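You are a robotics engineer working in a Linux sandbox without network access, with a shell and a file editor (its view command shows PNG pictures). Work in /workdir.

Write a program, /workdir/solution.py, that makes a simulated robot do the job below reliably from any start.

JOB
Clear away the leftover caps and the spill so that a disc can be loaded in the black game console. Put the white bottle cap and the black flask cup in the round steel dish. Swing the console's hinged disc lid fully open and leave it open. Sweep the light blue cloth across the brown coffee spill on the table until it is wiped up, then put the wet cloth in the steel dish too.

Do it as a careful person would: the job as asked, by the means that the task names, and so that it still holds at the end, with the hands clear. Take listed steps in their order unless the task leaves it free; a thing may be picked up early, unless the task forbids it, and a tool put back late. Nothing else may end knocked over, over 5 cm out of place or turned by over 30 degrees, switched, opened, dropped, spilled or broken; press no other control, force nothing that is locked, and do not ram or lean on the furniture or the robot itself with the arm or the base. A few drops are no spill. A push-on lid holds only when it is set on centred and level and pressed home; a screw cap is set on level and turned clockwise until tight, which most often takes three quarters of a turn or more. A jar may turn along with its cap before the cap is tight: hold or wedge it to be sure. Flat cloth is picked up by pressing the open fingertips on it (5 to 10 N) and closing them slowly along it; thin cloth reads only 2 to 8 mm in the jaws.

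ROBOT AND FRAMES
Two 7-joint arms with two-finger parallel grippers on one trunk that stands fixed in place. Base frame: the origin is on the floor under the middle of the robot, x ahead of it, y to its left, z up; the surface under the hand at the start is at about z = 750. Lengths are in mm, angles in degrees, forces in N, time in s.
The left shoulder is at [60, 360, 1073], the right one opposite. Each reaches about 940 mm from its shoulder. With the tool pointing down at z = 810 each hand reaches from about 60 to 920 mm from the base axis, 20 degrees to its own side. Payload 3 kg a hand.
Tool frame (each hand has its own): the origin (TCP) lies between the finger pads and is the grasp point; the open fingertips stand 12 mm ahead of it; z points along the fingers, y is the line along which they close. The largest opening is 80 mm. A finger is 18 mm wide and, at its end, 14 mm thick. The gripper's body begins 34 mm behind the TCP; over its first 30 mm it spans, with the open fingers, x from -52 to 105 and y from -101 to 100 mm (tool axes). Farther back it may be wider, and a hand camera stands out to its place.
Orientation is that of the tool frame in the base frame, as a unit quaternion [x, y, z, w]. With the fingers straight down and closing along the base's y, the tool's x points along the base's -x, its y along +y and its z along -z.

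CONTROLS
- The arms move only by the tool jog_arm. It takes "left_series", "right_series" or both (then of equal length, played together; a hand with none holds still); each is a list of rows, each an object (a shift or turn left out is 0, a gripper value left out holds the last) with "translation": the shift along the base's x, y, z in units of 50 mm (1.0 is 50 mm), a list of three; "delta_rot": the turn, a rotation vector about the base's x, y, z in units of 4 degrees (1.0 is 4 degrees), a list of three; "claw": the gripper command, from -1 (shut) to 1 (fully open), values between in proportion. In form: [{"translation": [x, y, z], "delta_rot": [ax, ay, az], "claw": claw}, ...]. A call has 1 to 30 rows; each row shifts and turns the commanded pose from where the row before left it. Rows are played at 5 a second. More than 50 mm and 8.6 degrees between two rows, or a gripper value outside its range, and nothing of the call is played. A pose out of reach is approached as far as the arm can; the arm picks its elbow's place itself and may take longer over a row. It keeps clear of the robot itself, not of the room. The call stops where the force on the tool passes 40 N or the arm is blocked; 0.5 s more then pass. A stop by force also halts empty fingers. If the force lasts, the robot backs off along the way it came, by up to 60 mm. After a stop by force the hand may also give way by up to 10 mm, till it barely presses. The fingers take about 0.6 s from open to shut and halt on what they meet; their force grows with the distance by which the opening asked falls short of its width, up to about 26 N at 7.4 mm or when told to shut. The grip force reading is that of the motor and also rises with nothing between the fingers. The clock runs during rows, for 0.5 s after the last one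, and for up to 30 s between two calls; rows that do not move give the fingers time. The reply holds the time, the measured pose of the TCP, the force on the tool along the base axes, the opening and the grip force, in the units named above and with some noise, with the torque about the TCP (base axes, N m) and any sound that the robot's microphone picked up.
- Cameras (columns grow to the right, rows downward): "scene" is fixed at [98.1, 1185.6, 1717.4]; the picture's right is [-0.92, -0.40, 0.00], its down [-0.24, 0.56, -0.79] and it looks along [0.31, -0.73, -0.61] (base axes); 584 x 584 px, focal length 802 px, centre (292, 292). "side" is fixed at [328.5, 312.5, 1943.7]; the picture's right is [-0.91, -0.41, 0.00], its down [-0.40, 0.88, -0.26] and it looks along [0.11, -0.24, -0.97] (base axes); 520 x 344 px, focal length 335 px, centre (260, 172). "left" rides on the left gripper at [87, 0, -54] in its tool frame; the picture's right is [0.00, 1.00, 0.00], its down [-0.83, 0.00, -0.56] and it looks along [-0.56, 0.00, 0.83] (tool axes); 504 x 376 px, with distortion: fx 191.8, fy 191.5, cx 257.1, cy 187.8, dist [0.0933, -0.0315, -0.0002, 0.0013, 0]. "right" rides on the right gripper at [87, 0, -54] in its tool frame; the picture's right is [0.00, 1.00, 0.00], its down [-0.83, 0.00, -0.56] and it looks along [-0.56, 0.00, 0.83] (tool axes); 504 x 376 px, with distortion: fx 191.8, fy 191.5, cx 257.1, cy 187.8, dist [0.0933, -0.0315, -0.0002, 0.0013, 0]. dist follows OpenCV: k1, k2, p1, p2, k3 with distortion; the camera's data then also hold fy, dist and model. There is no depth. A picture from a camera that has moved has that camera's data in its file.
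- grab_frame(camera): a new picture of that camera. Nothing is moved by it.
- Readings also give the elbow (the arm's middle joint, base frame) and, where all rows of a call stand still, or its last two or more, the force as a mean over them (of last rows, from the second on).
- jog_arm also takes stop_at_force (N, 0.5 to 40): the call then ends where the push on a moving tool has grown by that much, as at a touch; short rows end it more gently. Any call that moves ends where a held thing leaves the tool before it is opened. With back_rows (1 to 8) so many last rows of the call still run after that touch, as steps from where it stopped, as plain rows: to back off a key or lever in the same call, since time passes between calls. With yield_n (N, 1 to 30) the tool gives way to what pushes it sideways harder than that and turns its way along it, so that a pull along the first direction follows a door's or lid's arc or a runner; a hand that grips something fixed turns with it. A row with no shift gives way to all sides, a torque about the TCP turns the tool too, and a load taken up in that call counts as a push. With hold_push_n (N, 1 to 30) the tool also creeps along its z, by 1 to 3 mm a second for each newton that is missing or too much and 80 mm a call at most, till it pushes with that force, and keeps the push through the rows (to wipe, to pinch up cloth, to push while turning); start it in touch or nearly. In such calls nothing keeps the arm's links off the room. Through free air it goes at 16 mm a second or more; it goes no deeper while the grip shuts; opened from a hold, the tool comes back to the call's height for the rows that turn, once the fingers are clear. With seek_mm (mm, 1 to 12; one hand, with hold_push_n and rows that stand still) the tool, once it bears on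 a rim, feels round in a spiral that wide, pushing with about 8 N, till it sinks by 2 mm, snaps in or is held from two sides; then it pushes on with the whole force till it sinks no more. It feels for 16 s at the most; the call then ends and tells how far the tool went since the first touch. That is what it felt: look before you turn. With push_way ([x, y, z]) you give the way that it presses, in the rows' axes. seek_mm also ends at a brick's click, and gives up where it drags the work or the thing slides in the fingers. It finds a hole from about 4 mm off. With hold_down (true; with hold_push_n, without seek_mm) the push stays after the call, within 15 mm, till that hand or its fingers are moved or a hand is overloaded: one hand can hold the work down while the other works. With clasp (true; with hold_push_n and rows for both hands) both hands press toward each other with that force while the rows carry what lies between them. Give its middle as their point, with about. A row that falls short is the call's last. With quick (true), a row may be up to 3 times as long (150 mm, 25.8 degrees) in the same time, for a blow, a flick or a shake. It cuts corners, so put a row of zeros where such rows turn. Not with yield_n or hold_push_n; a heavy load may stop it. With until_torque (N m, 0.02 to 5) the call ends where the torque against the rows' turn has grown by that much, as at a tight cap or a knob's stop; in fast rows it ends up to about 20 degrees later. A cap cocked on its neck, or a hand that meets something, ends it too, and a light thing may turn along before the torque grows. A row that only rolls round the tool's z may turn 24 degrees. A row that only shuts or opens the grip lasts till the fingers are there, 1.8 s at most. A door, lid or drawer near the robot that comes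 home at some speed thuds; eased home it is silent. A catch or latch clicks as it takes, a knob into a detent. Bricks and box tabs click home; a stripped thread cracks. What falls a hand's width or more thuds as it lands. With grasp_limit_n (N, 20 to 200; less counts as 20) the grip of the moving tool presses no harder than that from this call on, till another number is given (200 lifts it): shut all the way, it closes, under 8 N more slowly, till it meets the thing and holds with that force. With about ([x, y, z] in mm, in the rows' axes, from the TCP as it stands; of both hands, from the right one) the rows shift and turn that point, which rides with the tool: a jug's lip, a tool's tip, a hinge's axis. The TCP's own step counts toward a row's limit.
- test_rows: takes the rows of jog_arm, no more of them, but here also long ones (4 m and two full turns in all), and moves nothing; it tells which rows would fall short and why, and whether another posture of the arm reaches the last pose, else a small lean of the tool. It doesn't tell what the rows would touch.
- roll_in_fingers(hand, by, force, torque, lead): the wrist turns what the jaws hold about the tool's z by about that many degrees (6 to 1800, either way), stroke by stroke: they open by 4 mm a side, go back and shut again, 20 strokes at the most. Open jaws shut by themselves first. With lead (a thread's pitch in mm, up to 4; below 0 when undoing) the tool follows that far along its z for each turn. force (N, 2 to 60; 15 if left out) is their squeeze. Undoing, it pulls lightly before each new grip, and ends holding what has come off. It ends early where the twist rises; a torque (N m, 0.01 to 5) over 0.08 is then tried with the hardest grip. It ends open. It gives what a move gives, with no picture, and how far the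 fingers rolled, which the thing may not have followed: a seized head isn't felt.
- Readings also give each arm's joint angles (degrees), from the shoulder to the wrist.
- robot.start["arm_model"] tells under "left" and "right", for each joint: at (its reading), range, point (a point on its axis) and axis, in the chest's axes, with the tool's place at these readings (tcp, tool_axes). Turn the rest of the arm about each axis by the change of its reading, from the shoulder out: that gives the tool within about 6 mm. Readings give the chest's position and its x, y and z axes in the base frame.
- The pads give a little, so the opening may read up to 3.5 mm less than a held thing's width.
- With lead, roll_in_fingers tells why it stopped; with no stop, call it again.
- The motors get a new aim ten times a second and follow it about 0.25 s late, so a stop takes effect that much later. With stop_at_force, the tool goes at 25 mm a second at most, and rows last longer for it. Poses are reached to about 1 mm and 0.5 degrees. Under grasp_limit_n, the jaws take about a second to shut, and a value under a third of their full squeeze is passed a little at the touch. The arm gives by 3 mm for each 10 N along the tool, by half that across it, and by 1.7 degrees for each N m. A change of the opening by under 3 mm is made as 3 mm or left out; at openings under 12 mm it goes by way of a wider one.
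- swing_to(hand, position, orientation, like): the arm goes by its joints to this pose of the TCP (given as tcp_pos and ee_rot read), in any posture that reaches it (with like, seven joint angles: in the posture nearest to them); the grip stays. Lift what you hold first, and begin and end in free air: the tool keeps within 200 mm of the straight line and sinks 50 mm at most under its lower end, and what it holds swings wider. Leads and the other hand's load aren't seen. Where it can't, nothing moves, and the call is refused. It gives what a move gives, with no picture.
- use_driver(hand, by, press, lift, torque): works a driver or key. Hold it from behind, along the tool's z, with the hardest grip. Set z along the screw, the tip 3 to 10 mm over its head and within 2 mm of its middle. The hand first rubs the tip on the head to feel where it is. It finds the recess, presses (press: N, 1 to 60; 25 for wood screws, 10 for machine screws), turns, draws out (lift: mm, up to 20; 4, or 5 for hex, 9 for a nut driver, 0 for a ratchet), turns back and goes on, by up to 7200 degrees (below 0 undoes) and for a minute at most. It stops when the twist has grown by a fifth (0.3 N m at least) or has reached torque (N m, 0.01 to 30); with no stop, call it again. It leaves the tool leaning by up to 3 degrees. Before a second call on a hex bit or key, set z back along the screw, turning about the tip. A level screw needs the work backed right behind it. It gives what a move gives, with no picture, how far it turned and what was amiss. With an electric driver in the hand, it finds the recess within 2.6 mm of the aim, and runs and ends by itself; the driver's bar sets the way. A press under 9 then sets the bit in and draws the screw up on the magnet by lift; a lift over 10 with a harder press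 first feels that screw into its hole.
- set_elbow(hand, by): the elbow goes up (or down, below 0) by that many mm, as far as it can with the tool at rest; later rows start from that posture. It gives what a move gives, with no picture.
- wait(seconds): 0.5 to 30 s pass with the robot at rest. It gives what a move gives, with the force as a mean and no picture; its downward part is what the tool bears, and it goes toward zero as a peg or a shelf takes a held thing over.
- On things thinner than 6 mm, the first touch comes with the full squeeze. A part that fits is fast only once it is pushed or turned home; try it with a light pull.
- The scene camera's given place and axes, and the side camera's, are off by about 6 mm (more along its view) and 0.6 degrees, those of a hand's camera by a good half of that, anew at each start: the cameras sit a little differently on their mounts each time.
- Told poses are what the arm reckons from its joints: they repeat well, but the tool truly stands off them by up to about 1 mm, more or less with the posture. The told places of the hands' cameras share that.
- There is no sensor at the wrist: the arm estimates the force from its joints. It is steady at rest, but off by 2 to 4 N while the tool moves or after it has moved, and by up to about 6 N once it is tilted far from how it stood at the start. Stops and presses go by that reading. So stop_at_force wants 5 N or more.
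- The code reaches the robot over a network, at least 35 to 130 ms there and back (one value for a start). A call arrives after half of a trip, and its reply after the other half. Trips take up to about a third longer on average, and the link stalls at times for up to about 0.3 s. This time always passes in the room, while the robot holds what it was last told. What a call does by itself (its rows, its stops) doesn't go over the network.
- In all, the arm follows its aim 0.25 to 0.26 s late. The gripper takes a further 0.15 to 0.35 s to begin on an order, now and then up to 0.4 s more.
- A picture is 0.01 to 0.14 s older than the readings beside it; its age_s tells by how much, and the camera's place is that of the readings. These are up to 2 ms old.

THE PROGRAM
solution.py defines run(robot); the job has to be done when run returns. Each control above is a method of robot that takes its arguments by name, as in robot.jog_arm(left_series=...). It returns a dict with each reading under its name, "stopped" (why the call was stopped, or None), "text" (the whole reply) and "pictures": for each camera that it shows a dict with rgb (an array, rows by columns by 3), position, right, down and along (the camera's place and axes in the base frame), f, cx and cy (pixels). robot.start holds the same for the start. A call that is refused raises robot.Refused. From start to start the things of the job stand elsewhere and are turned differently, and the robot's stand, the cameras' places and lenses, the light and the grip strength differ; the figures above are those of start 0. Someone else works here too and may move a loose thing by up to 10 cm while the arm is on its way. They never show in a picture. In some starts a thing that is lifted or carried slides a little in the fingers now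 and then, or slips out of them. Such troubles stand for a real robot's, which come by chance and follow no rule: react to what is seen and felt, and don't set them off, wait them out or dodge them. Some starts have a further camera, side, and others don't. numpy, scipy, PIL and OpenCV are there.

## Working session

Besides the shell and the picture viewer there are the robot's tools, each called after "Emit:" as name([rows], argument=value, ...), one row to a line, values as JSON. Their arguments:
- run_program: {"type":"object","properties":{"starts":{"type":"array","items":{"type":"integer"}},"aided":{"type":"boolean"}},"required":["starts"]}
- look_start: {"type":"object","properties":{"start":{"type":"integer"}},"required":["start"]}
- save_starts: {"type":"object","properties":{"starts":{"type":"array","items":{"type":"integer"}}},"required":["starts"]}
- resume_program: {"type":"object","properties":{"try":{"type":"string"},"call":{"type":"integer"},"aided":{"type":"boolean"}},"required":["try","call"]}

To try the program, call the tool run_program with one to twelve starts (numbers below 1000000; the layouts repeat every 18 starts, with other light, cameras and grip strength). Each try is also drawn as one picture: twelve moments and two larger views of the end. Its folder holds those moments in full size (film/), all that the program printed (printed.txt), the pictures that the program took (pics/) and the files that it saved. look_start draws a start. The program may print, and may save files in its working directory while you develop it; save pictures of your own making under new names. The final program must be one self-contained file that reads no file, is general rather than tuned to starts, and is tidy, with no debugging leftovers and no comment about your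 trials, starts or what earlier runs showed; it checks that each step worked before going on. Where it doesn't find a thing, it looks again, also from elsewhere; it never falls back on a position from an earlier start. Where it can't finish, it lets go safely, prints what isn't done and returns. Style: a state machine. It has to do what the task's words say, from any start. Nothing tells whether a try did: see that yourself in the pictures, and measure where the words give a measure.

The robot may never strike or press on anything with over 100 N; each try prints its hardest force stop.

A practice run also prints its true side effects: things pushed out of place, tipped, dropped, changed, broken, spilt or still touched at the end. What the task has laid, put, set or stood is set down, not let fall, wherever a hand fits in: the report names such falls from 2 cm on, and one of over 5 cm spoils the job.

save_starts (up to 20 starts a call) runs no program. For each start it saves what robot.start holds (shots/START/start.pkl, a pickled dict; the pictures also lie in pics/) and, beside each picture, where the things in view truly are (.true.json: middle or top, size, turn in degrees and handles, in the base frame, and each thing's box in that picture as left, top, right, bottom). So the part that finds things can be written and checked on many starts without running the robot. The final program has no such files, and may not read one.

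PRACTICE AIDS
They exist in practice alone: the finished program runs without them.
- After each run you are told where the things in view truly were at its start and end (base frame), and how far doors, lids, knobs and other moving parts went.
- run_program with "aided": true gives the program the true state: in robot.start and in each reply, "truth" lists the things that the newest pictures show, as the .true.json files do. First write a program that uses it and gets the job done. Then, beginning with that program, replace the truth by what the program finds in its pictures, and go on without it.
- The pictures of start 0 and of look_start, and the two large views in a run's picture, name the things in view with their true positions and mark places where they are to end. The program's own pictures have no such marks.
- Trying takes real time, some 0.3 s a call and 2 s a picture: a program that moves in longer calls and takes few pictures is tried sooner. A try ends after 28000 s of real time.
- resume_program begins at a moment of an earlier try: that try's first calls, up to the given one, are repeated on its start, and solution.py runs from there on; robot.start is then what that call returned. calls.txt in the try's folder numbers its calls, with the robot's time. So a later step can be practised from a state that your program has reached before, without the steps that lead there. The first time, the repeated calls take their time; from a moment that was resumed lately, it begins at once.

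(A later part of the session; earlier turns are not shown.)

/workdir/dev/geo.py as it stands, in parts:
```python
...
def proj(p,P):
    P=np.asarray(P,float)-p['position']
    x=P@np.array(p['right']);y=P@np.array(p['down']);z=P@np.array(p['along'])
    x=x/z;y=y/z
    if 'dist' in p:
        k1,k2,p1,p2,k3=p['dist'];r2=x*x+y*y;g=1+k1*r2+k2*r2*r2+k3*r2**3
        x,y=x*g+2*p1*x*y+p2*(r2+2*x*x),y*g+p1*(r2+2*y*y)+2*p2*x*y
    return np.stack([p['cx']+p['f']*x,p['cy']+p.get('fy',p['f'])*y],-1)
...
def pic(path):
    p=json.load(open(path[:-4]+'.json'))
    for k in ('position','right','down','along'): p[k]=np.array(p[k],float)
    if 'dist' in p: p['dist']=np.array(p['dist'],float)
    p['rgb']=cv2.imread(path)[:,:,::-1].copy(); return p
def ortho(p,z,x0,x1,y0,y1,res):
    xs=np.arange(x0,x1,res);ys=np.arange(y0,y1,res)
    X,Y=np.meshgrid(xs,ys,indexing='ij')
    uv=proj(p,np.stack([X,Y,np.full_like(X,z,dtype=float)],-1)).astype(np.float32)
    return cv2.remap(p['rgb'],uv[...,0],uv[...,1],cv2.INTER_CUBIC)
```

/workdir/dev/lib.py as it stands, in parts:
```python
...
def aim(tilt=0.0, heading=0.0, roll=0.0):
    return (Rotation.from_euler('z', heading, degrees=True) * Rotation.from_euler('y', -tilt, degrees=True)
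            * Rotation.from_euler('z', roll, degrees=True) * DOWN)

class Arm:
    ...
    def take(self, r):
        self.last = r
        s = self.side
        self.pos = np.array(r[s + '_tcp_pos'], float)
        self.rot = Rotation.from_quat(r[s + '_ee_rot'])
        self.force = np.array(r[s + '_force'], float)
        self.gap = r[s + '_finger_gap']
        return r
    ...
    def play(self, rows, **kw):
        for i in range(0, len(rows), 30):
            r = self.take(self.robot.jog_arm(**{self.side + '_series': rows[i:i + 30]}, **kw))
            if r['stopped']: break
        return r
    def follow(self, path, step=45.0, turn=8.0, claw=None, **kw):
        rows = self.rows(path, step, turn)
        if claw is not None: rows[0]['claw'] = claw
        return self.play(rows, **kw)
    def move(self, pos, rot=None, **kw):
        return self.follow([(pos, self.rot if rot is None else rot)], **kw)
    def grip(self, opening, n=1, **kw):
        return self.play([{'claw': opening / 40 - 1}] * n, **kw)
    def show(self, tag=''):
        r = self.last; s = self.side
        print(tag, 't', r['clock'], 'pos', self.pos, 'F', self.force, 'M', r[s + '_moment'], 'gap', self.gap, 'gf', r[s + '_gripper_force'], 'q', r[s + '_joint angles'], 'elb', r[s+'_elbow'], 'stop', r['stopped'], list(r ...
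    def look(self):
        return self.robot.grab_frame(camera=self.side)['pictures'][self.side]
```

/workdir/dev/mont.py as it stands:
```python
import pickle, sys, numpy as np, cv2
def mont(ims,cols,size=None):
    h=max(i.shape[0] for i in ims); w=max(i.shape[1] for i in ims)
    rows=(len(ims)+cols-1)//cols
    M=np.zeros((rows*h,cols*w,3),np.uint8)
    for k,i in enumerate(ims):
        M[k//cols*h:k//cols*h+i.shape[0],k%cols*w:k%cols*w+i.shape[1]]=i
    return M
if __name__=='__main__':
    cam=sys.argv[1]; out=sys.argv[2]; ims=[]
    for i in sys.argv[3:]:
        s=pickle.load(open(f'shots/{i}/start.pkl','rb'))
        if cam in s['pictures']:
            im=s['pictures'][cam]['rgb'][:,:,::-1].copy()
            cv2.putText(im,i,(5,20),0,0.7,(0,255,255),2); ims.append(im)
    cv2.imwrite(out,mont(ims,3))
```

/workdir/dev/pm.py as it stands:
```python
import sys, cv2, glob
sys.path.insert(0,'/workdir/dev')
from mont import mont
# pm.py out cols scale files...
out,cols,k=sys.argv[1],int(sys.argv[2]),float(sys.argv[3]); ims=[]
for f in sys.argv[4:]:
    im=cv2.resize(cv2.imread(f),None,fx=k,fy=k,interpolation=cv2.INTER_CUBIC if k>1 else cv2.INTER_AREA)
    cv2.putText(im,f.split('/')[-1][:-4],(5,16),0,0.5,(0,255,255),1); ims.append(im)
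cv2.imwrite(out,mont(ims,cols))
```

View /workdir/view/a.png

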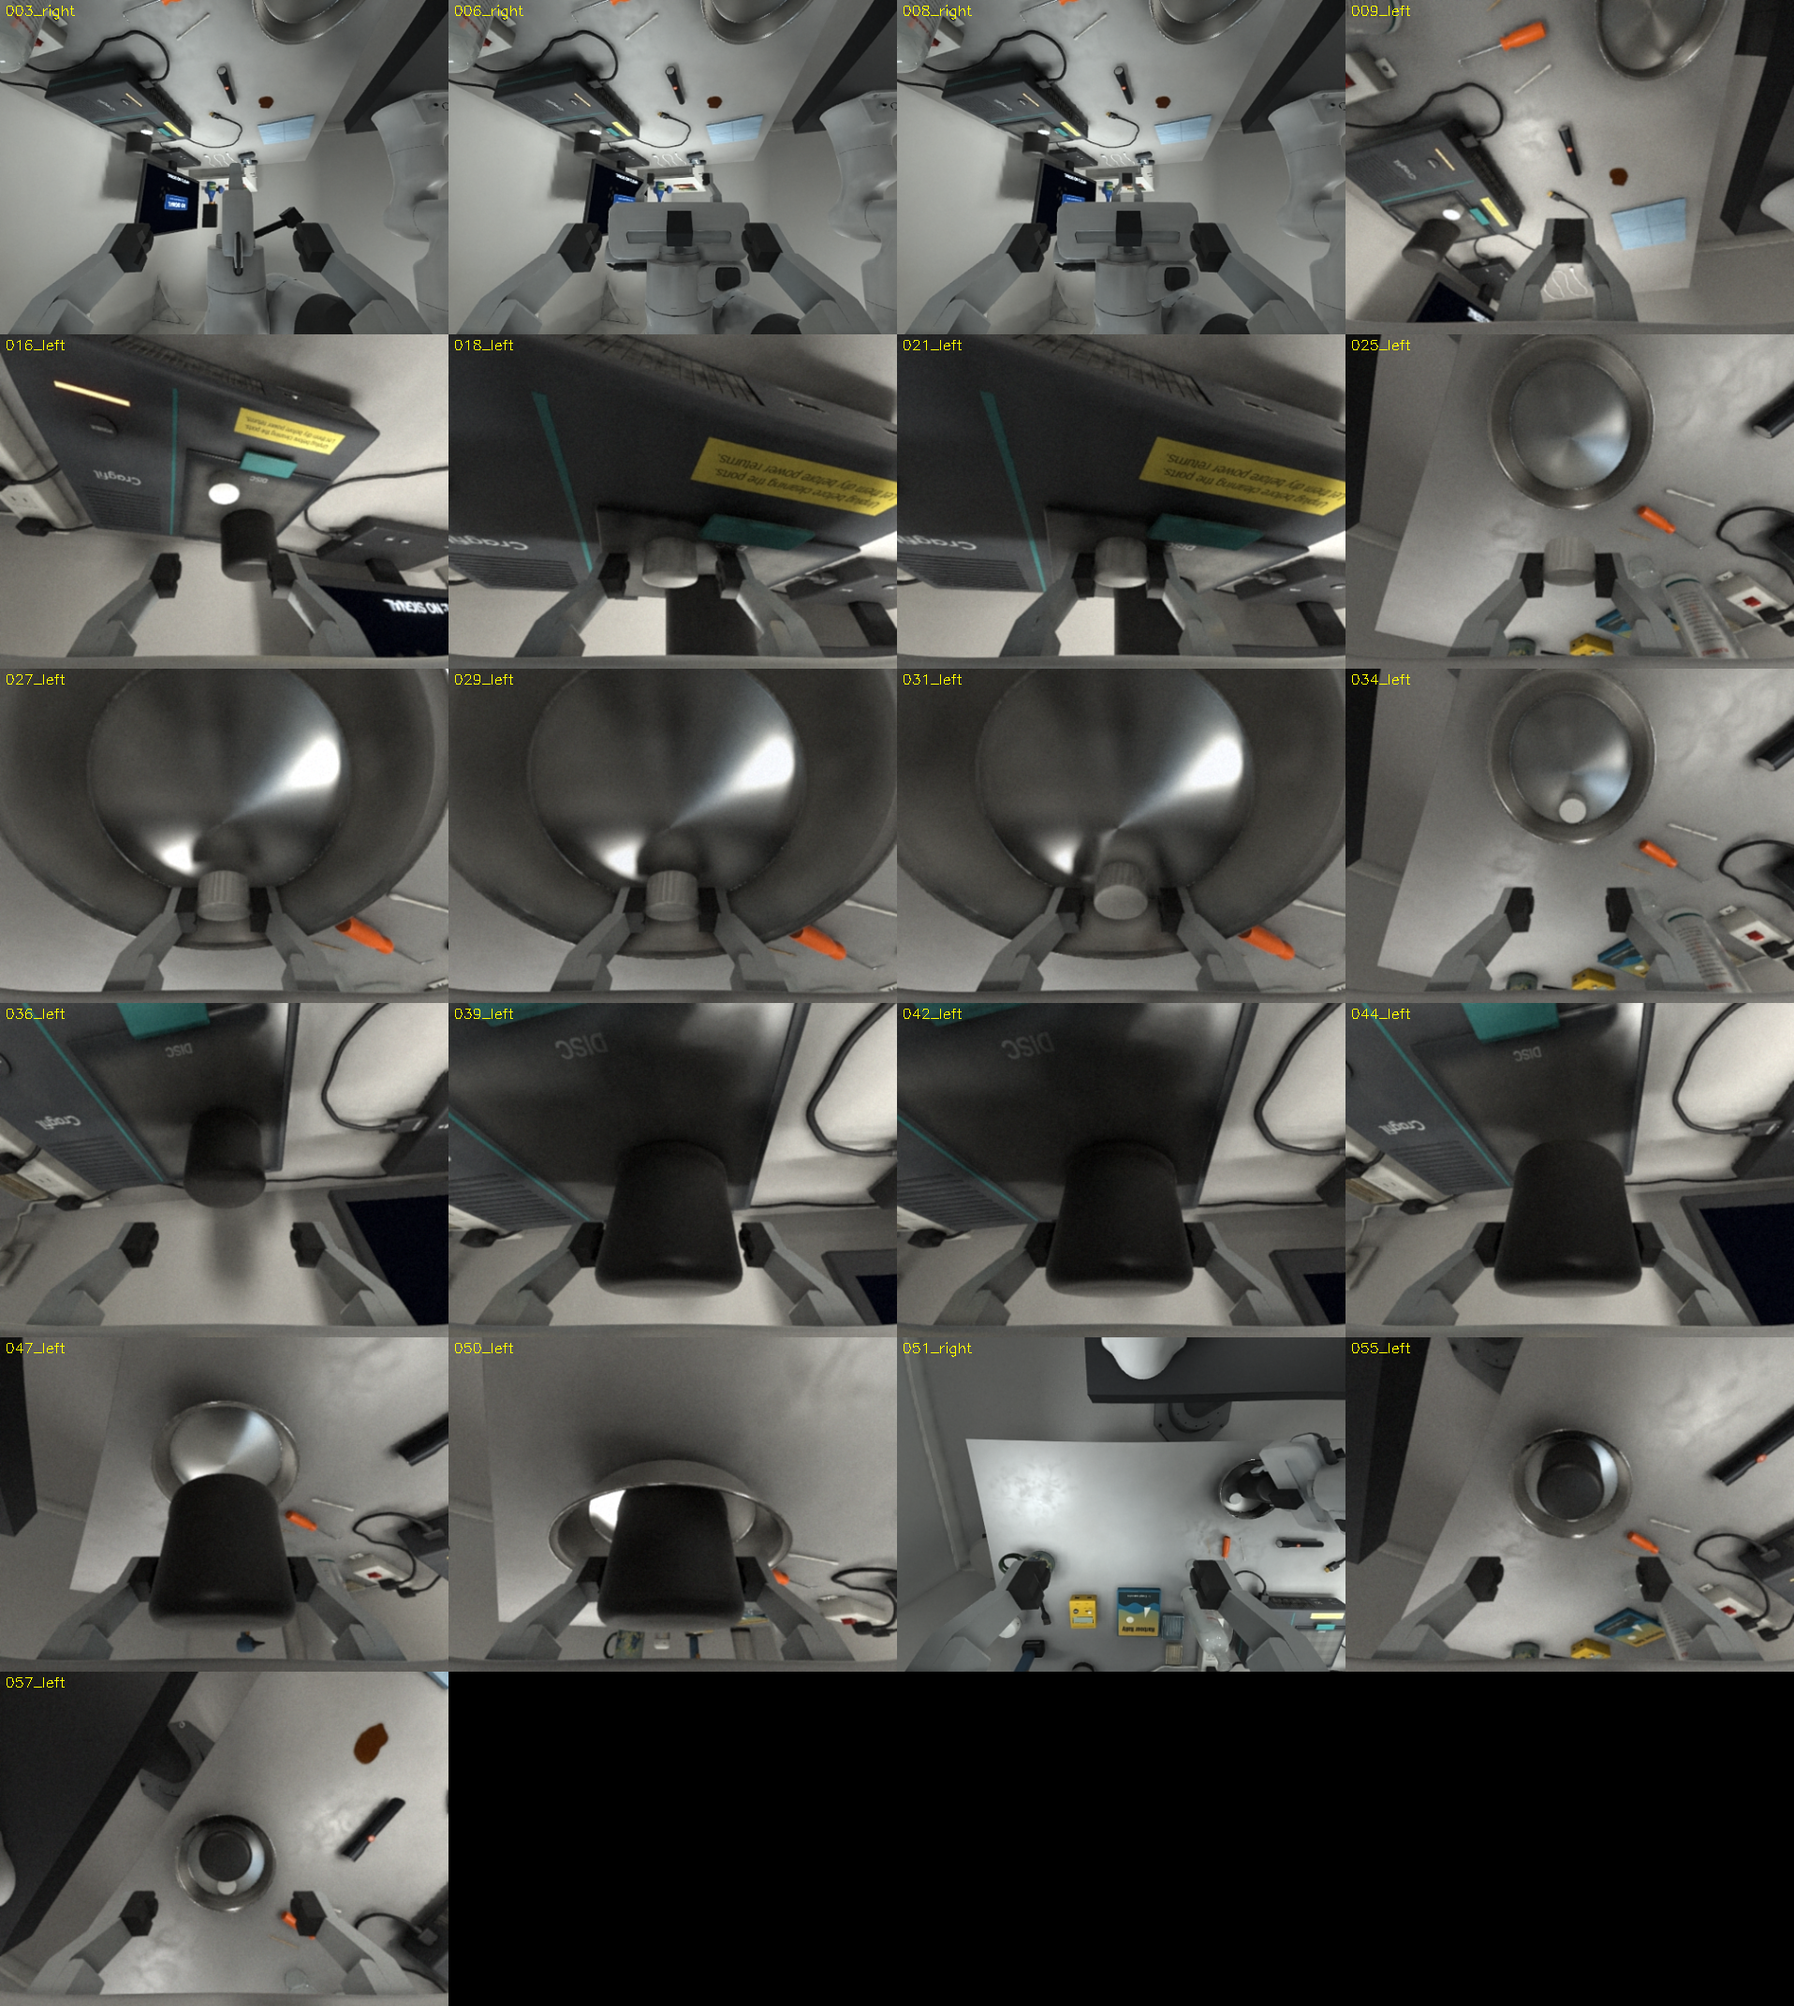

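```bash
cd /workdir; python3 - <<'E'
import sys; sys.path.insert(0,'dev')
from geo import *
from mont import mont
from scipy.spatial.transform import Rotation as Ro
ims=[]
for n,pos,q,ax in (('003',[519.8,29.4,1000.3],[0.12993732,0.99152171,0.00099952,0],0),('006',[520.6,1.1,1010.2],[-0.60733747,0.79444143,0.00200111,0],1)):
    p=pic(f'runs/004_start10/pics/{n}_right.png'); R=Ro.from_quat(q).as_matrix()
    a=np.arange(-130,130,1/3);z=np.arange(-150,30,1/3)
    Z,A=np.meshgrid(z,a,indexing='ij')
    P=np.array(pos)+A[...,None]*R[:,ax]+Z[...,None]*R[:,2]
    uv=proj(p,P).astype(np.float32)
    im=cv2.remap(p['rgb'],uv[...,0],uv[...,1],cv2.INTER_CUBIC)[:,:,::-1].copy()
    im=((im/255.)**0.7*255).astype(np.uint8)
    for v in range(-120,130,20): cv2.putText(im,str(v),((v+130)*3-10,535),0,0.35,(0,255,255),1); cv2.line(im,((v+130)*3,515),((v+130)*3,525),(0,255,255))
    for v in range(-140,30,10): cv2.putText(im,str(v),(0,(v+150)*3+4),0,0.35,(0,255,255),1); cv2.line(im,(30,(v+150)*3),(40,(v+150)*3),(0,255,255))
    ims.append(im)
for n,z in (('034',792),('034',764),('057',792)):
    p=pic(f'runs/004_start10/pics/{n}_left.png')
    im=ortho(p,z,300,480,-178,2,1/3)[:,:,::-1].copy()
    for r in (75,60): cv2.circle(im,(270,270),r*3,(0,255,255),1)
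    ims.append(im)
A=mont(ims[:2],2);B=mont(ims[2:],3); cv2.imwrite('view/a.png',mont([A,B],1))
E
```

```text
(no output)
```

View /workdir/view/a.png

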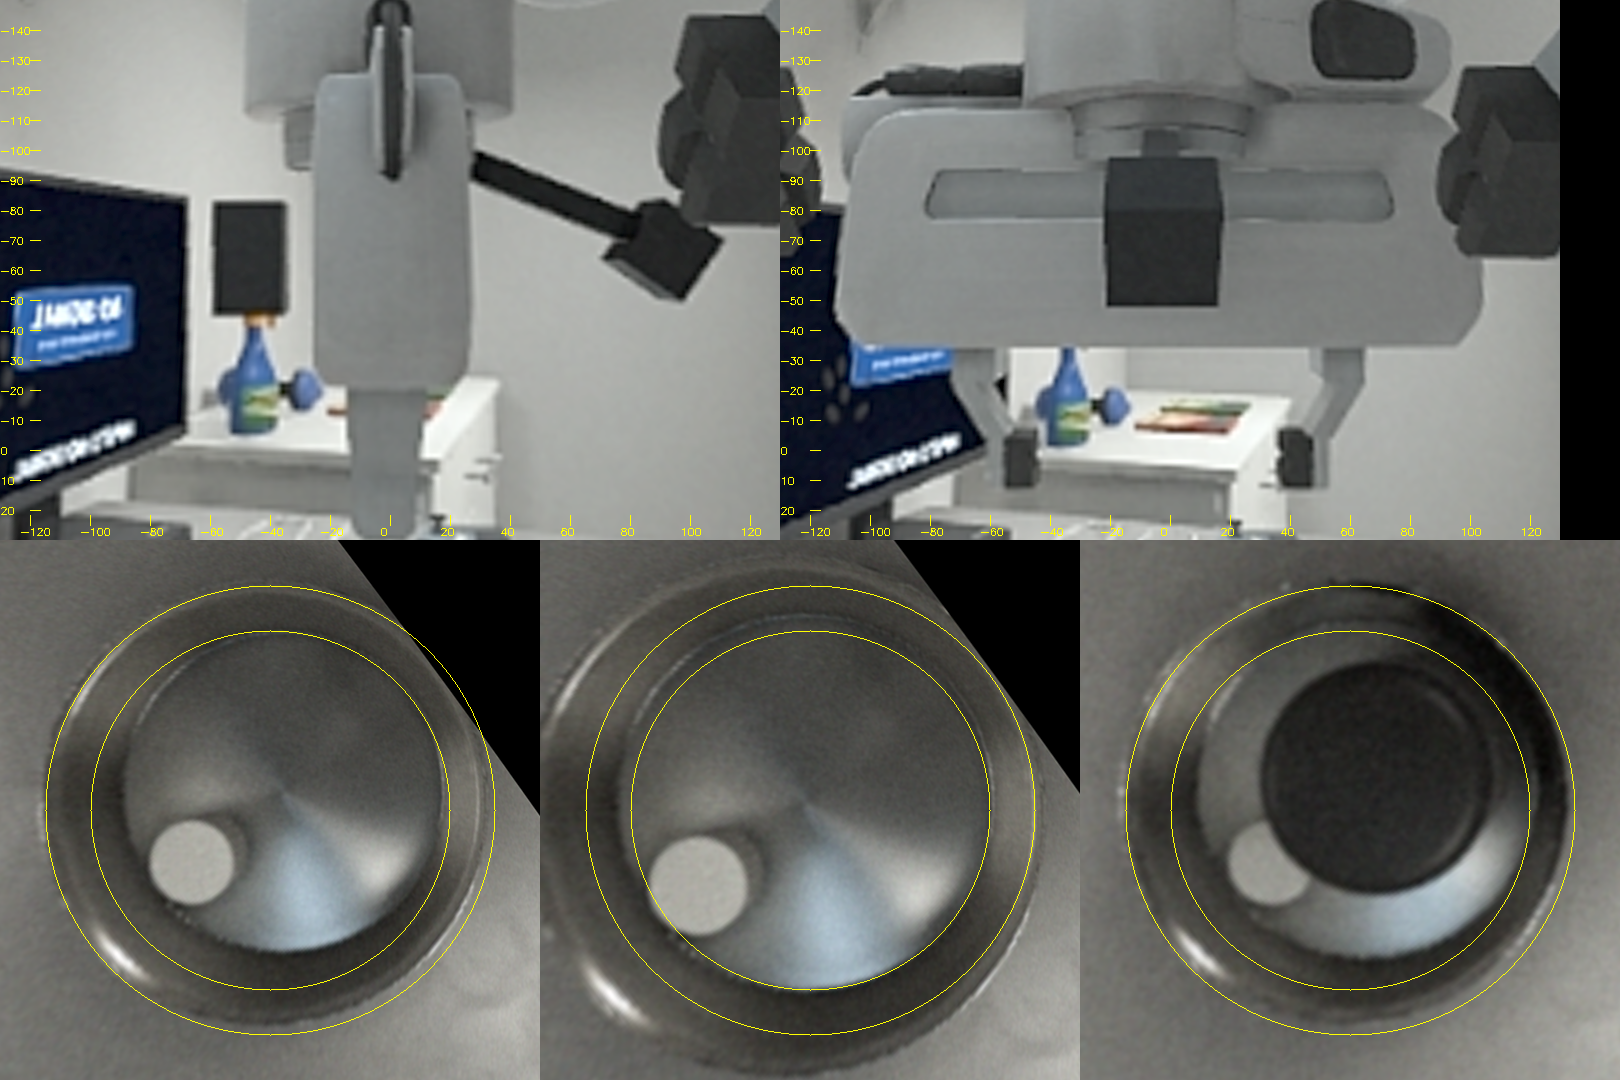

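```bash
cd /workdir; sed -i "s/print(tag, 't', r\['clock'\].*/print(tag, 't', r['clock'], 'p', self.pos.tolist(), 'F', self.force.tolist(), 'gap', self.gap, 'q', [round(a) for a in r[s + '_joint angles']], (r['stopped'] or '')[:70], [l for l in r['text'].split(chr(10)) if 'sound' in l or 'heard' in l])/" dev/lib.py; cat > dev/e3.py <<'E'
def lid(robot, cam='left'):
    r = robot.grab_frame(camera=cam)
    return [t['now'] for t in r['truth'] if t['name'] == 'disc lid']
def run(robot):
    L, R = Arm(robot, 'left'), Arm(robot, 'right')
    piv = np.array([927, 153, 810.]); G = np.array([761, 153, 814.])
    L.move([700, 153, 930], aim(0), claw=0.8); L.look()
    L.move([759, 153, 830], aim(0)); L.show('pre')
    L.move([759, 153, 812], step=2, stop_at_force=5); L.show('touch')
    L.move(L.pos + [0, 0, 1.5]); L.show('off')
    L.grip(0); L.show('shut'); L.look()
    off = L.rot.inv().apply(G - L.pos); print(off)
    def pose(a, tilt):
        rot = aim(tilt)
        return piv + Rotation.from_euler('y', a, degrees=True).apply(G - piv) - rot.apply(off), rot
    a0 = 0
    for a in (1, 2, 4, 8, 15, 25, 35):
        L.follow([pose(b, 0) for b in np.linspace(a0, a, 4)[1:]], stop_at_force=25); a0 = a
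        L.take(robot.wait(seconds=0.5)); L.show(f'a{a} {lid(robot, "scene")}')
    L.look()
    L.grip(70); L.show('open'); L.take(robot.wait(seconds=2)); L.show(f'{lid(robot)}')
E
cat dev/lib.py dev/e3.py > solution.py
```

```text
(no output)
```

Emit:
resume_program(try="runs/004_start10", call=48, aided=true)

```text
start 10: the program ran to its end; ended at 91 s after 32 calls; force stops 0; side effects: none; picture: runs/005_start10/film.png
truly, at the start (base frame, mm): bottle cap middle [800.0, 120.0, 819.0], turned -90.0 degrees; steel parts dish middle [390.0, -88.0, 771.0], turned 173.0 degrees; flask cup middle [870.0, 170.0, 844.0], turned -90.0 degrees; disc lid middle [846.0, 153.0, 809.0], turned to -0.0 degrees (shut 0.0, open 100.0); microfibre cloth middle [400.0, 378.0, 753.0], its own corners [[304.0, 461.0, 754.0], [316.0, 283.0, 753.0], [495.0, 295.0, 755.0], [484.0, 474.0, 753.0]], 100% lying open; alcohol bottle middle [730.0, -191.0, 846.0], turned 140.0 degrees; hook pick middle [595.0, -105.0, 758.0], turned 1.0 degrees; cotton bud middle [570.0, -58.0, 752.0], turned 17.0 degrees; torch button middle [545.0, 70.0, 770.0], slid to -0.0 (shut 0.0, open 2.0); console power plug middle [707.0, 2.0, 779.0], turned -90.0 degrees; wooden toothpick middle [565.0, -152.0, 751.0], turned 13.0 degrees; console video plug middle [615.0, 197.0, 755.0], turned -140.0 degrees; pocket torch middle [545.0, 85.0, 760.0], turned -90.0 degrees; console power button middle [772.0, 16.0, 807.0], slid to -0.0 (shut 0.0, open 2.0); small glass dish middle [625.0, -195.0, 767.0], turned -90.0 degrees; console power cord middle [742.0, -54.0, 763.0]
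truly, at the end (base frame, mm): bottle cap middle [413.0, -117.0, 773.0], turned -156.0 degrees; steel parts dish middle [390.0, -88.0, 771.0], turned 173.0 degrees; flask cup middle [378.0, -71.0, 797.0], turned -134.0 degrees; disc lid middle [860.0, 153.0, 856.0], turned to 35.1 degrees (shut 0.0, open 100.0); microfibre cloth middle [400.0, 378.0, 753.0], its own corners [[304.0, 461.0, 754.0], [316.0, 283.0, 753.0], [495.0, 295.0, 755.0], [484.0, 474.0, 753.0]], 100% lying open; disc spindle middle [848.0, 153.0, 795.0], turned to 0.0 degrees (shut 0.0, open 360.0); game console middle [830.0, 100.0, 778.0], turned -90.0 degrees; console power button middle [772.0, 16.0, 807.0], slid to -0.0 (shut 0.0, open 2.0); console power plug middle [707.0, 2.0, 779.0], turned -90.0 degrees; console video plug middle [615.0, 197.0, 755.0], turned -140.0 degrees; console power cord middle [742.0, -54.0, 763.0]; video lead middle [712.0, 352.0, 754.0]; monitor power cord middle [1019.0, 165.0, 758.0]; pocket torch middle [545.0, 85.0, 760.0], turned -90.0 degrees; monitor video plug middle [920.0, 384.0, 767.0], turned 0.0 degrees; power strip switch middle [822.0, -125.0, 783.0], turned to 12.0 degrees (shut -12.0, open 12.0)
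truly, parts that move: disc lid turns from 0 (shut) to 100 (open) degrees: -0 at the start, -0 to 35.1 on the way, 35.1 at the end; torch button slides from 0 (shut) to 2 (open) mm: -0 at the start, -0 to -0 on the way, -0 at the end; console power button slides from 0 (shut) to 2 (open) mm: -0 at the start, -0 to -0 on the way, -0 at the end; power strip switch turns from -12 (shut) to 12 (open) degrees: 12 at the start, 12 to 12 on the way, 12 at the end; monitor power button slides from 0 (shut) to 2 (open) mm: -0 at the start, -0 to -0 on the way, -0 at the end; disc spindle turns from 0 (shut) to 360 (open) degrees: 0 at the start, 0 to 0 on the way, 0 at the end
pre t 63.2 p [758.5, 152.9, 831.1] F [-0.2, 0.0, -1.0] gap 72.0 q [12, 49, 6, 81, -6, 50, 19]  []
touch t 65.5 p [758.8, 152.5, 818.9] F [0.4, -0.7, -0.8] gap 72.0 q [12, 50, 6, 81, -6, 49, 20] stopped in row 9 (left hand): the force on the tool changed by as much []
off t 66.3 p [758.7, 152.5, 819.7] F [0.1, -1.6, -1.1] gap 72.0 q [12, 50, 6, 81, -6, 49, 20]  []
shut t 68.1 p [758.7, 152.3, 819.6] F [0.3, -1.6, -0.5] gap 49.8 q [12, 50, 6, 81, -6, 49, 20]  []
[-2.26355891  0.69791203  5.61508859]
a1 [0.2] t 70.5 p [758.7, 152.3, 820.0] F [-2.8, -1.2, -6.2] gap 49.8 q [12, 50, 6, 80, -6, 50, 20]  []
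a2 [3.7] t 72.9 p [759.4, 152.2, 830.3] F [-4.9, -0.4, -0.9] gap 49.8 q [12, 49, 6, 80, -6, 50, 20]  []
a4 [3.6] t 75.4 p [759.4, 152.2, 830.0] F [1.2, -4.5, -1.4] gap 49.8 q [12, 49, 6, 81, -6, 50, 20]  []
a8 [7.5] t 77.8 p [760.8, 152.1, 841.3] F [1.3, -2.4, -1.3] gap 49.8 q [12, 49, 6, 79, -5, 53, 19]  []
a15 [14.9] t 80.5 p [765.3, 152.1, 862.0] F [-0.1, -3.0, -1.7] gap 49.8 q [12, 47, 6, 79, -5, 54, 19]  []
a25 [25.0] t 83.5 p [775.9, 152.0, 889.0] F [2.1, -3.0, -4.0] gap 49.8 q [12, 47, 6, 75, -5, 58, 19]  []
a35 [35.1] t 86.5 p [790.7, 152.0, 913.6] F [3.5, -4.7, -3.6] gap 49.8 q [12, 49, 6, 68, -5, 63, 18]  []
open t 88.2 p [790.8, 152.1, 913.8] F [0.7, -0.4, -0.1] gap 69.7 q [12, 49, 6, 68, -5, 63, 18]  []
[35.1] t 90.8 p [790.7, 152.0, 913.7] F [0.6, -0.3, -0.1] gap 69.7 q [12, 49, 6, 68, -5, 63, 18]  []
```

```bash
cd /workdir; cat > dev/e4.py <<'E'
def lid(robot, cam='left'):
    r = robot.grab_frame(camera=cam)
    return [t['now'] for t in r['truth'] if t['name'] == 'disc lid']
def run(robot):
    L, R = Arm(robot, 'left'), Arm(robot, 'right')
    piv = np.array([927, 153, 810.]); G = np.array([761, 153, 814.])
    L.move([700, 153, 930], aim(0), claw=0.8)
    L.move([759, 153, 828], aim(0)); L.show('pre')
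    L.move([759, 153, 812], step=2, stop_at_force=5); L.show('touch')
    L.move(L.pos + [0, 0, 1.5]); L.show('off')
    L.grip(0); L.show('shut')
    off = L.rot.inv().apply(G - L.pos); print(off)
    def pose(a, tilt):
        rot = aim(tilt)
        return piv + Rotation.from_euler('y', a, degrees=True).apply(G - piv) - rot.apply(off), rot
    L.follow([pose(a, max(0, a - 25) * 0.5) for a in [1, 2, 3, 4, 6, 8] + list(range(11, 66, 3))]); L.show(f'{lid(robot)}')
    L.grip(72); L.show('open')
    L.move(L.pos + [-50, 0, 20]); L.show(f'{lid(robot)}')
    def push(a, r=138, gap=0):
        rot = aim(50)
        c = piv + Rotation.from_euler('y', a, degrees=True).apply([-r, 0, -3 - gap])
        return c - rot.apply([-9, 0, 12]), rot
    L.move(push(65, gap=50)[0] + [0, 0, 30], aim(50), claw=-1); L.show(f'{lid(robot)}')
    L.move(*push(65, gap=8)); L.show(f'{lid(robot)}')
    L.follow([push(a) for a in range(65, 94, 3)]); L.show(f'{lid(robot)}')
    L.follow([push(a) for a in np.arange(93, 108, 0.7)], stop_at_force=6); L.show(f'{lid(robot)}'); print(push(100)[0])
    L.move(L.pos + [-60, 0, 0]); L.show(f'{lid(robot)}')
    L.move([700, 153, 950], aim(20), claw=1); L.show(f'{lid(robot)}')
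    L.move([680, 153, 1000], aim(0), claw=1); L.show(f'{lid(robot)}')
    R.move([450, -20, 930], aim(15, 85)); R.show('obs')
    L.move([400, 378, 900], aim(0)); L.look()
    L.move([400, 378, 780], aim(0))
    L.move([400, 378, 755], step=2, stop_at_force=5); L.show('touch')
    L.play([{}] * 5, hold_push_n=7); L.show('press')
    L.play([{'claw': c} for c in np.linspace(0.9, -1, 16)] + [{}] * 3, hold_push_n=7); L.show('pinch'); R.look(); L.look(); robot.grab_frame(camera='scene')
    L.move([400, 378, 830], step=15); L.show('lift'); R.look(); L.look()
    L.move([400, 378, 930], step=15); L.show('lift'); R.look(); L.look(); robot.grab_frame(camera='scene')
E
cat dev/lib.py dev/e4.py > solution.py
```

```text
(no output)
```

Emit:
resume_program(try="runs/004_start10", call=48, aided=true)

```text
start 10: the program ran to its end; ended at 112 s after 41 calls; force stops 0; side effects: cloth is still touched; cloth was laid on the spill, not wiped over it; picture: runs/006_start10/film.png
truly, at the start (base frame, mm): bottle cap middle [800.0, 120.0, 819.0], turned -90.0 degrees; steel parts dish middle [390.0, -88.0, 771.0], turned 173.0 degrees; flask cup middle [870.0, 170.0, 844.0], turned -90.0 degrees; disc lid middle [846.0, 153.0, 809.0], turned to -0.0 degrees (shut 0.0, open 100.0); microfibre cloth middle [400.0, 378.0, 753.0], its own corners [[304.0, 461.0, 754.0], [316.0, 283.0, 753.0], [495.0, 295.0, 755.0], [484.0, 474.0, 753.0]], 100% lying open; alcohol bottle middle [730.0, -191.0, 846.0], turned 140.0 degrees; hook pick middle [595.0, -105.0, 758.0], turned 1.0 degrees; cotton bud middle [570.0, -58.0, 752.0], turned 17.0 degrees; torch button middle [545.0, 70.0, 770.0], slid to -0.0 (shut 0.0, open 2.0); console power plug middle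 [707.0, 2.0, 779.0], turned -90.0 degrees; wooden toothpick middle [565.0, -152.0, 751.0], turned 13.0 degrees; console video plug middle [615.0, 197.0, 755.0], turned -140.0 degrees; pocket torch middle [545.0, 85.0, 760.0], turned -90.0 degrees; console power button middle [772.0, 16.0, 807.0], slid to -0.0 (shut 0.0, open 2.0); small glass dish middle [625.0, -195.0, 767.0], turned -90.0 degrees; console power cord middle [742.0, -54.0, 763.0]
truly, at the end (base frame, mm): bottle cap middle [413.0, -117.0, 773.0], turned -156.0 degrees; steel parts dish middle [390.0, -88.0, 771.0], turned 173.0 degrees; flask cup middle [378.0, -71.0, 797.0], turned -134.0 degrees; disc lid middle [940.0, 153.0, 890.0], turned to 100.0 degrees (shut 0.0, open 100.0); microfibre cloth middle [402.0, 378.0, 893.0], its own corners [[375.0, 430.0, 851.0], [368.0, 323.0, 848.0], [445.0, 319.0, 849.0], [443.0, 435.0, 851.0]], 34% lying open; torch button middle [545.0, 70.0, 770.0], slid to -0.0 (shut 0.0, open 2.0); cotton bud middle [570.0, -58.0, 752.0], turned 17.0 degrees; pocket torch middle [545.0, 85.0, 760.0], turned -90.0 degrees; hook pick middle [595.0, -105.0, 758.0], turned 1.0 degrees; wooden toothpick middle [565.0, -152.0, 751.0], turned 13.0 degrees; small glass dish middle [625.0, -195.0, 767.0], turned -90.0 degrees; console power plug middle [707.0, 3.0, 779.0], turned -90.0 degrees; console video plug middle [615.0, 197.0, 755.0], turned -140.0 degrees; right thumb stick middle [607.0, 591.0, 791.0], turned to 0.0 degrees (shut 0.0, open 20.0); number four button middle [582.0, 607.0, 779.0], slid to -0.0 (shut 0.0, open 2.0); right stick dome middle [607.0, 591.0, 778.0], turned to -0.0 degrees (shut 0.0, open 20.0)
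truly, parts that move: disc lid turns from 0 (shut) to 100 (open) degrees: -0 at the start, -0 to 100 on the way, 100 at the end; torch button slides from 0 (shut) to 2 (open) mm: -0 at the start, -0 to -0 on the way, -0 at the end; console power button slides from 0 (shut) to 2 (open) mm: -0 at the start, -0 to -0 on the way, -0 at the end; power strip switch turns from -12 (shut) to 12 (open) degrees: 12 at the start, 12 to 12 on the way, 12 at the end; disc spindle turns from 0 (shut) to 360 (open) degrees: -0 at the start, -0 to -0 on the way, -0 at the end; monitor screen turns from -3 (shut) to 12 (open) degrees: -0 at the start, -0 to -0 on the way, -0 at the end; right thumb stick turns from 0 (shut) to 20 (open) degrees: 0 at the start, 0 to 0 on the way, 0 at the end; number four button slides from 0 (shut) to 2 (open) mm: -0 at the start, -0 to -0 on the way, -0 at the end
pre t 63.1 p [758.0, 153.2, 827.4] F [0.7, 0.3, -1.4] gap 72.0 q [12, 49, 6, 81, -6, 50, 20]  []
touch t 65.2 p [757.9, 153.2, 818.6] F [1.2, -0.7, -0.4] gap 72.0 q [12, 50, 6, 81, -6, 49, 20] stopped in row 7 (left hand): the force on the tool changed by as much []
off t 66.0 p [757.9, 153.4, 819.6] F [1.8, -0.8, -0.4] gap 72.0 q [12, 50, 6, 81, -6, 49, 20]  []
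shut t 67.7 p [757.8, 152.5, 819.6] F [-1.5, -1.5, 1.4] gap 49.8 q [12, 50, 6, 81, -6, 49, 20]  []
[-3.17856811  0.49362143  5.61275714]
[65.5] t 73.3 p [856.4, 152.4, 965.5] F [1.0, -2.0, -5.2] gap 49.8 q [14, 48, 3, 67, -10, 46, 20]  []
open t 75.5 p [856.9, 152.4, 965.7] F [0.5, 0.7, -1.1] gap 71.7 q [14, 48, 3, 67, -10, 46, 20]  []
[65.7] t 76.5 p [806.4, 153.3, 986.8] F [1.2, 2.7, 1.2] gap 71.7 q [14, 36, 2, 85, -11, 40, 23]  []
[65.7] t 78.2 p [804.9, 152.3, 943.4] F [0.2, 2.1, -2.6] gap 0.0 q [42, 43, -34, 102, -29, -8, 56]  []
[65.7] t 79.2 p [843.8, 153.3, 931.5] F [0.4, 2.0, -1.5] gap 0.0 q [34, 48, -28, 92, -28, -4, 53]  []
[92.4] t 82.1 p [914.0, 154.0, 949.1] F [0.1, 1.9, -2.5] gap 0.0 q [21, 56, -14, 69, -25, 7, 42]  []
[100.0] t 85.3 p [932.3, 152.5, 945.9] F [1.8, 1.3, -1.8] gap 0.0 q [18, 61, -10, 61, -23, 11, 39] stopped in row 12 (left hand): the force on the tool changed by as muc []
[933.03140345 153.         947.24346578]
[100.0] t 86.6 p [872.6, 152.3, 947.3] F [0.3, 2.5, -0.8] gap 0.0 q [28, 50, -21, 84, -27, 1, 48]  []
[100.0] t 88.1 p [699.2, 153.1, 949.0] F [-0.6, 1.8, -2.5] gap 79.8 q [17, 22, 1, 114, -16, 26, 31]  []
[100.0] t 89.5 p [679.9, 153.4, 1000.7] F [-0.9, 2.6, -1.5] gap 79.8 q [12, 22, 7, 99, -3, 59, 20]  []
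obs t 92.6 p [449.4, -19.6, 930.3] F [0.2, -0.9, 0.3] gap 80.1 q [32, 4, 8, 140, 22, 27, -64]  []
touch t 98.9 p [400.5, 377.3, 766.6] F [0.3, 0.7, 1.4] gap 79.8 q [0, 15, -2, 164, 3, 1, -4] stopped in row 10 (left hand): the force on the tool changed by as muc []
press t 100.5 p [400.5, 377.4, 765.7] F [-1.2, 0.1, 6.1] gap 79.8 q [-1, 16, -1, 164, 3, 1, -5]  []
pinch t 107.1 p [400.8, 377.5, 765.6] F [1.0, 1.7, 7.4] gap 7.8 q [-1, 16, -1, 164, 3, 1, -5]  []
lift t 109.1 p [398.6, 378.7, 827.7] F [0.0, 0.3, -0.7] gap 7.8 q [1, 0, -4, 167, 0, 13, -2]  []
lift t 111.3 p [400.4, 377.5, 929.4] F [0.1, -0.2, 0.7] gap 7.8 q [0, -22, -4, 166, -3, 36, -1]  []
```

```bash
cd /workdir; ls runs/006_start10/pics/*.png | xargs -n1 basename | tr '\n' ' '; python3 dev/pm.py view/a.png 4 0.9 $(ls runs/006_start10/pics/*.png | tail -12)
```

```text
068_left.png 071_left.png 073_left.png 076_left.png 078_left.png 081_left.png 083_left.png 085_left.png 087_left.png 091_left.png 098_right.png 099_left.png 100_scene.png 102_right.png 103_left.png 105_right.png 106_left.png 107_scene.png 
```

View /workdir/view/a.png

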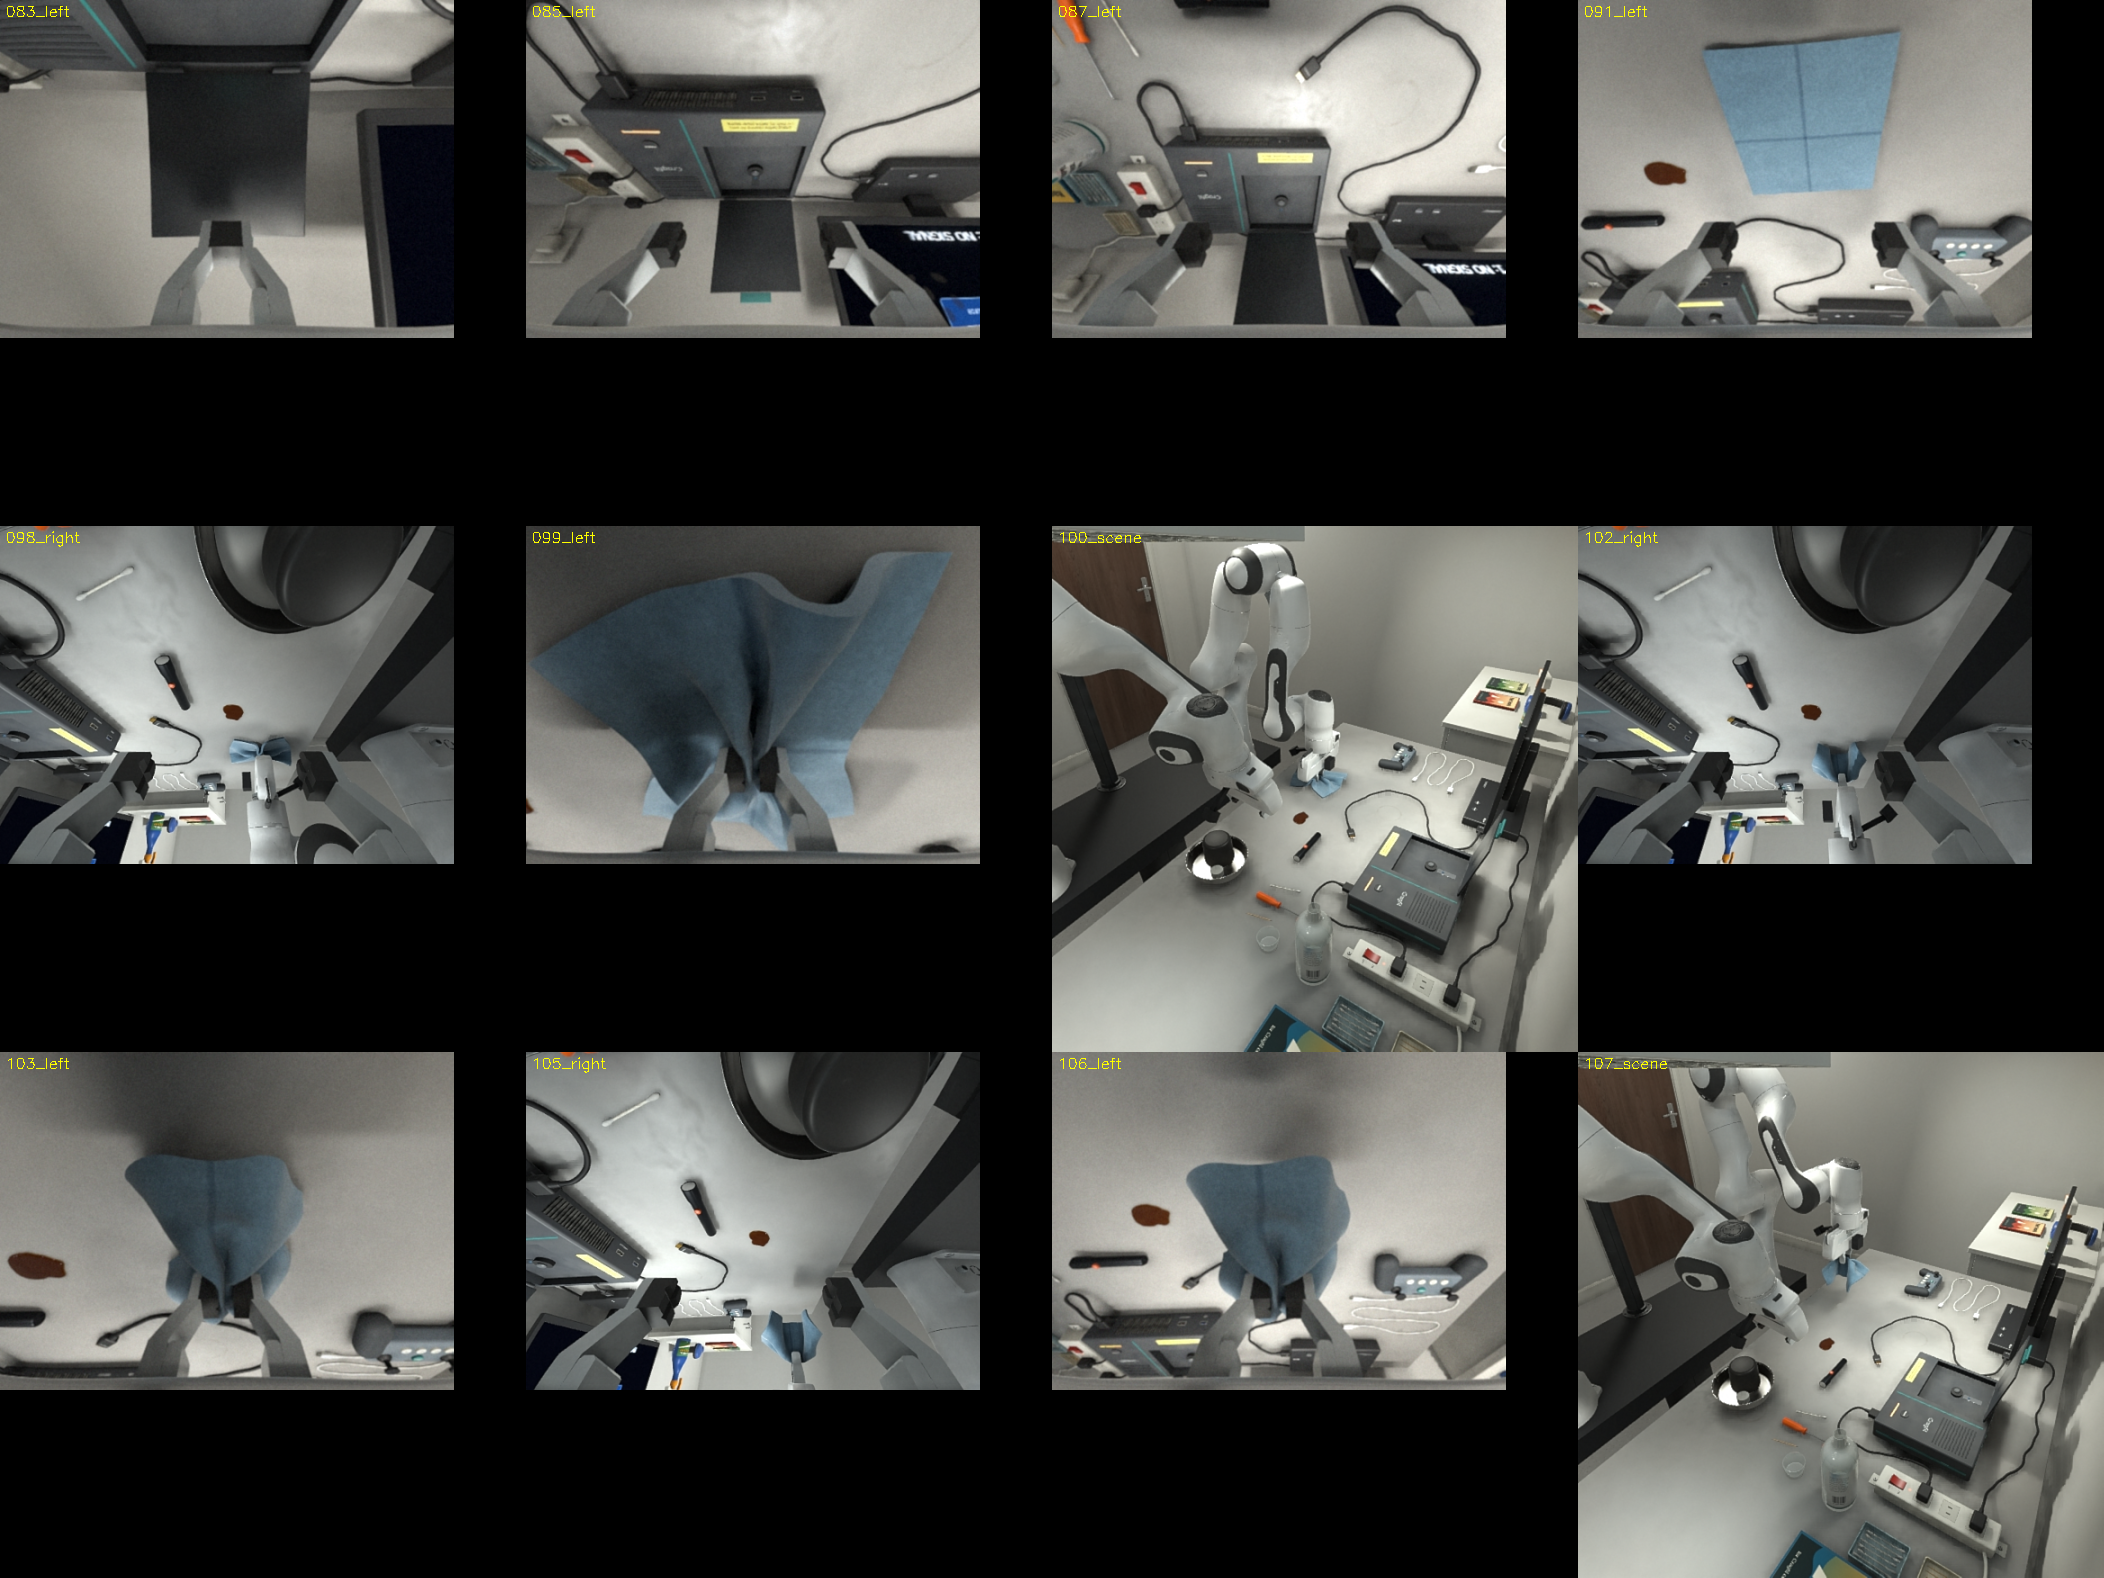

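```bash
cd /workdir; tail -16 runs/006_start10/calls.txt; cat > dev/e5.py <<'E'
def cloth(robot, cam='left'):
    r = robot.grab_frame(camera=cam)
    return [(t['centre'], t['own_corners'], t['top_z'], t['lies_open']) for t in r['truth'] if t['name'] == 'microfibre cloth']
def run(robot):
    L, R = Arm(robot, 'left'), Arm(robot, 'right')
    R.move([380, -200, 1050], aim(-10, 60)); R.show('obs')
    z = L.pos[2]
    L.move([440, 280, z], step=8, hold_push_n=5); L.show('a'); print(cloth(robot, 'right'))
    L.move([450, 175, z], step=8, hold_push_n=5); L.show('b'); print(cloth(robot, 'right')); L.look()
    L.move([440, 300, z], step=8, hold_push_n=5); L.show('c'); print(cloth(robot, 'right'))
    L.move([440, 300, 930], step=20); L.show('up'); print(cloth(robot, 'left')); R.look()
    R.move([380, -380, 1000], aim(0, 80)); R.show('obs')
    h = math.degrees(math.atan2(-88 - 360, 390 - 60)); u = np.array([math.cos(math.radians(h)), math.sin(math.radians(h)), 0])
    p = np.array([390, -88, 0]) + 30 * u
    L.move([p[0], p[1], 940], aim(0, h), step=25); print(cloth(robot, 'right'))
    L.move([p[0], p[1], 860], step=10); print(cloth(robot, 'right'))
    L.move([p[0], p[1], 808], step=5, stop_at_force=6); L.show('low'); print(cloth(robot, 'right'))
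    L.grip(30); print(cloth(robot, 'right'))
    L.move([p[0], p[1], 940], step=15); print(cloth(robot, 'right')); L.look()
E
cat dev/lib.py dev/e5.py > solution.py
```

```text
74 95.0 s jog_arm
75 95.1 s grab_frame
76 96.3 s jog_arm
77 98.9 s jog_arm
78 100.5 s jog_arm
79 107.1 s jog_arm
80 107.2 s grab_frame
81 107.4 s grab_frame
82 107.5 s grab_frame
83 109.1 s jog_arm
84 109.2 s grab_frame
85 109.3 s grab_frame
86 111.3 s jog_arm
87 111.5 s grab_frame
88 111.6 s grab_frame
89 111.7 s grab_frame
```

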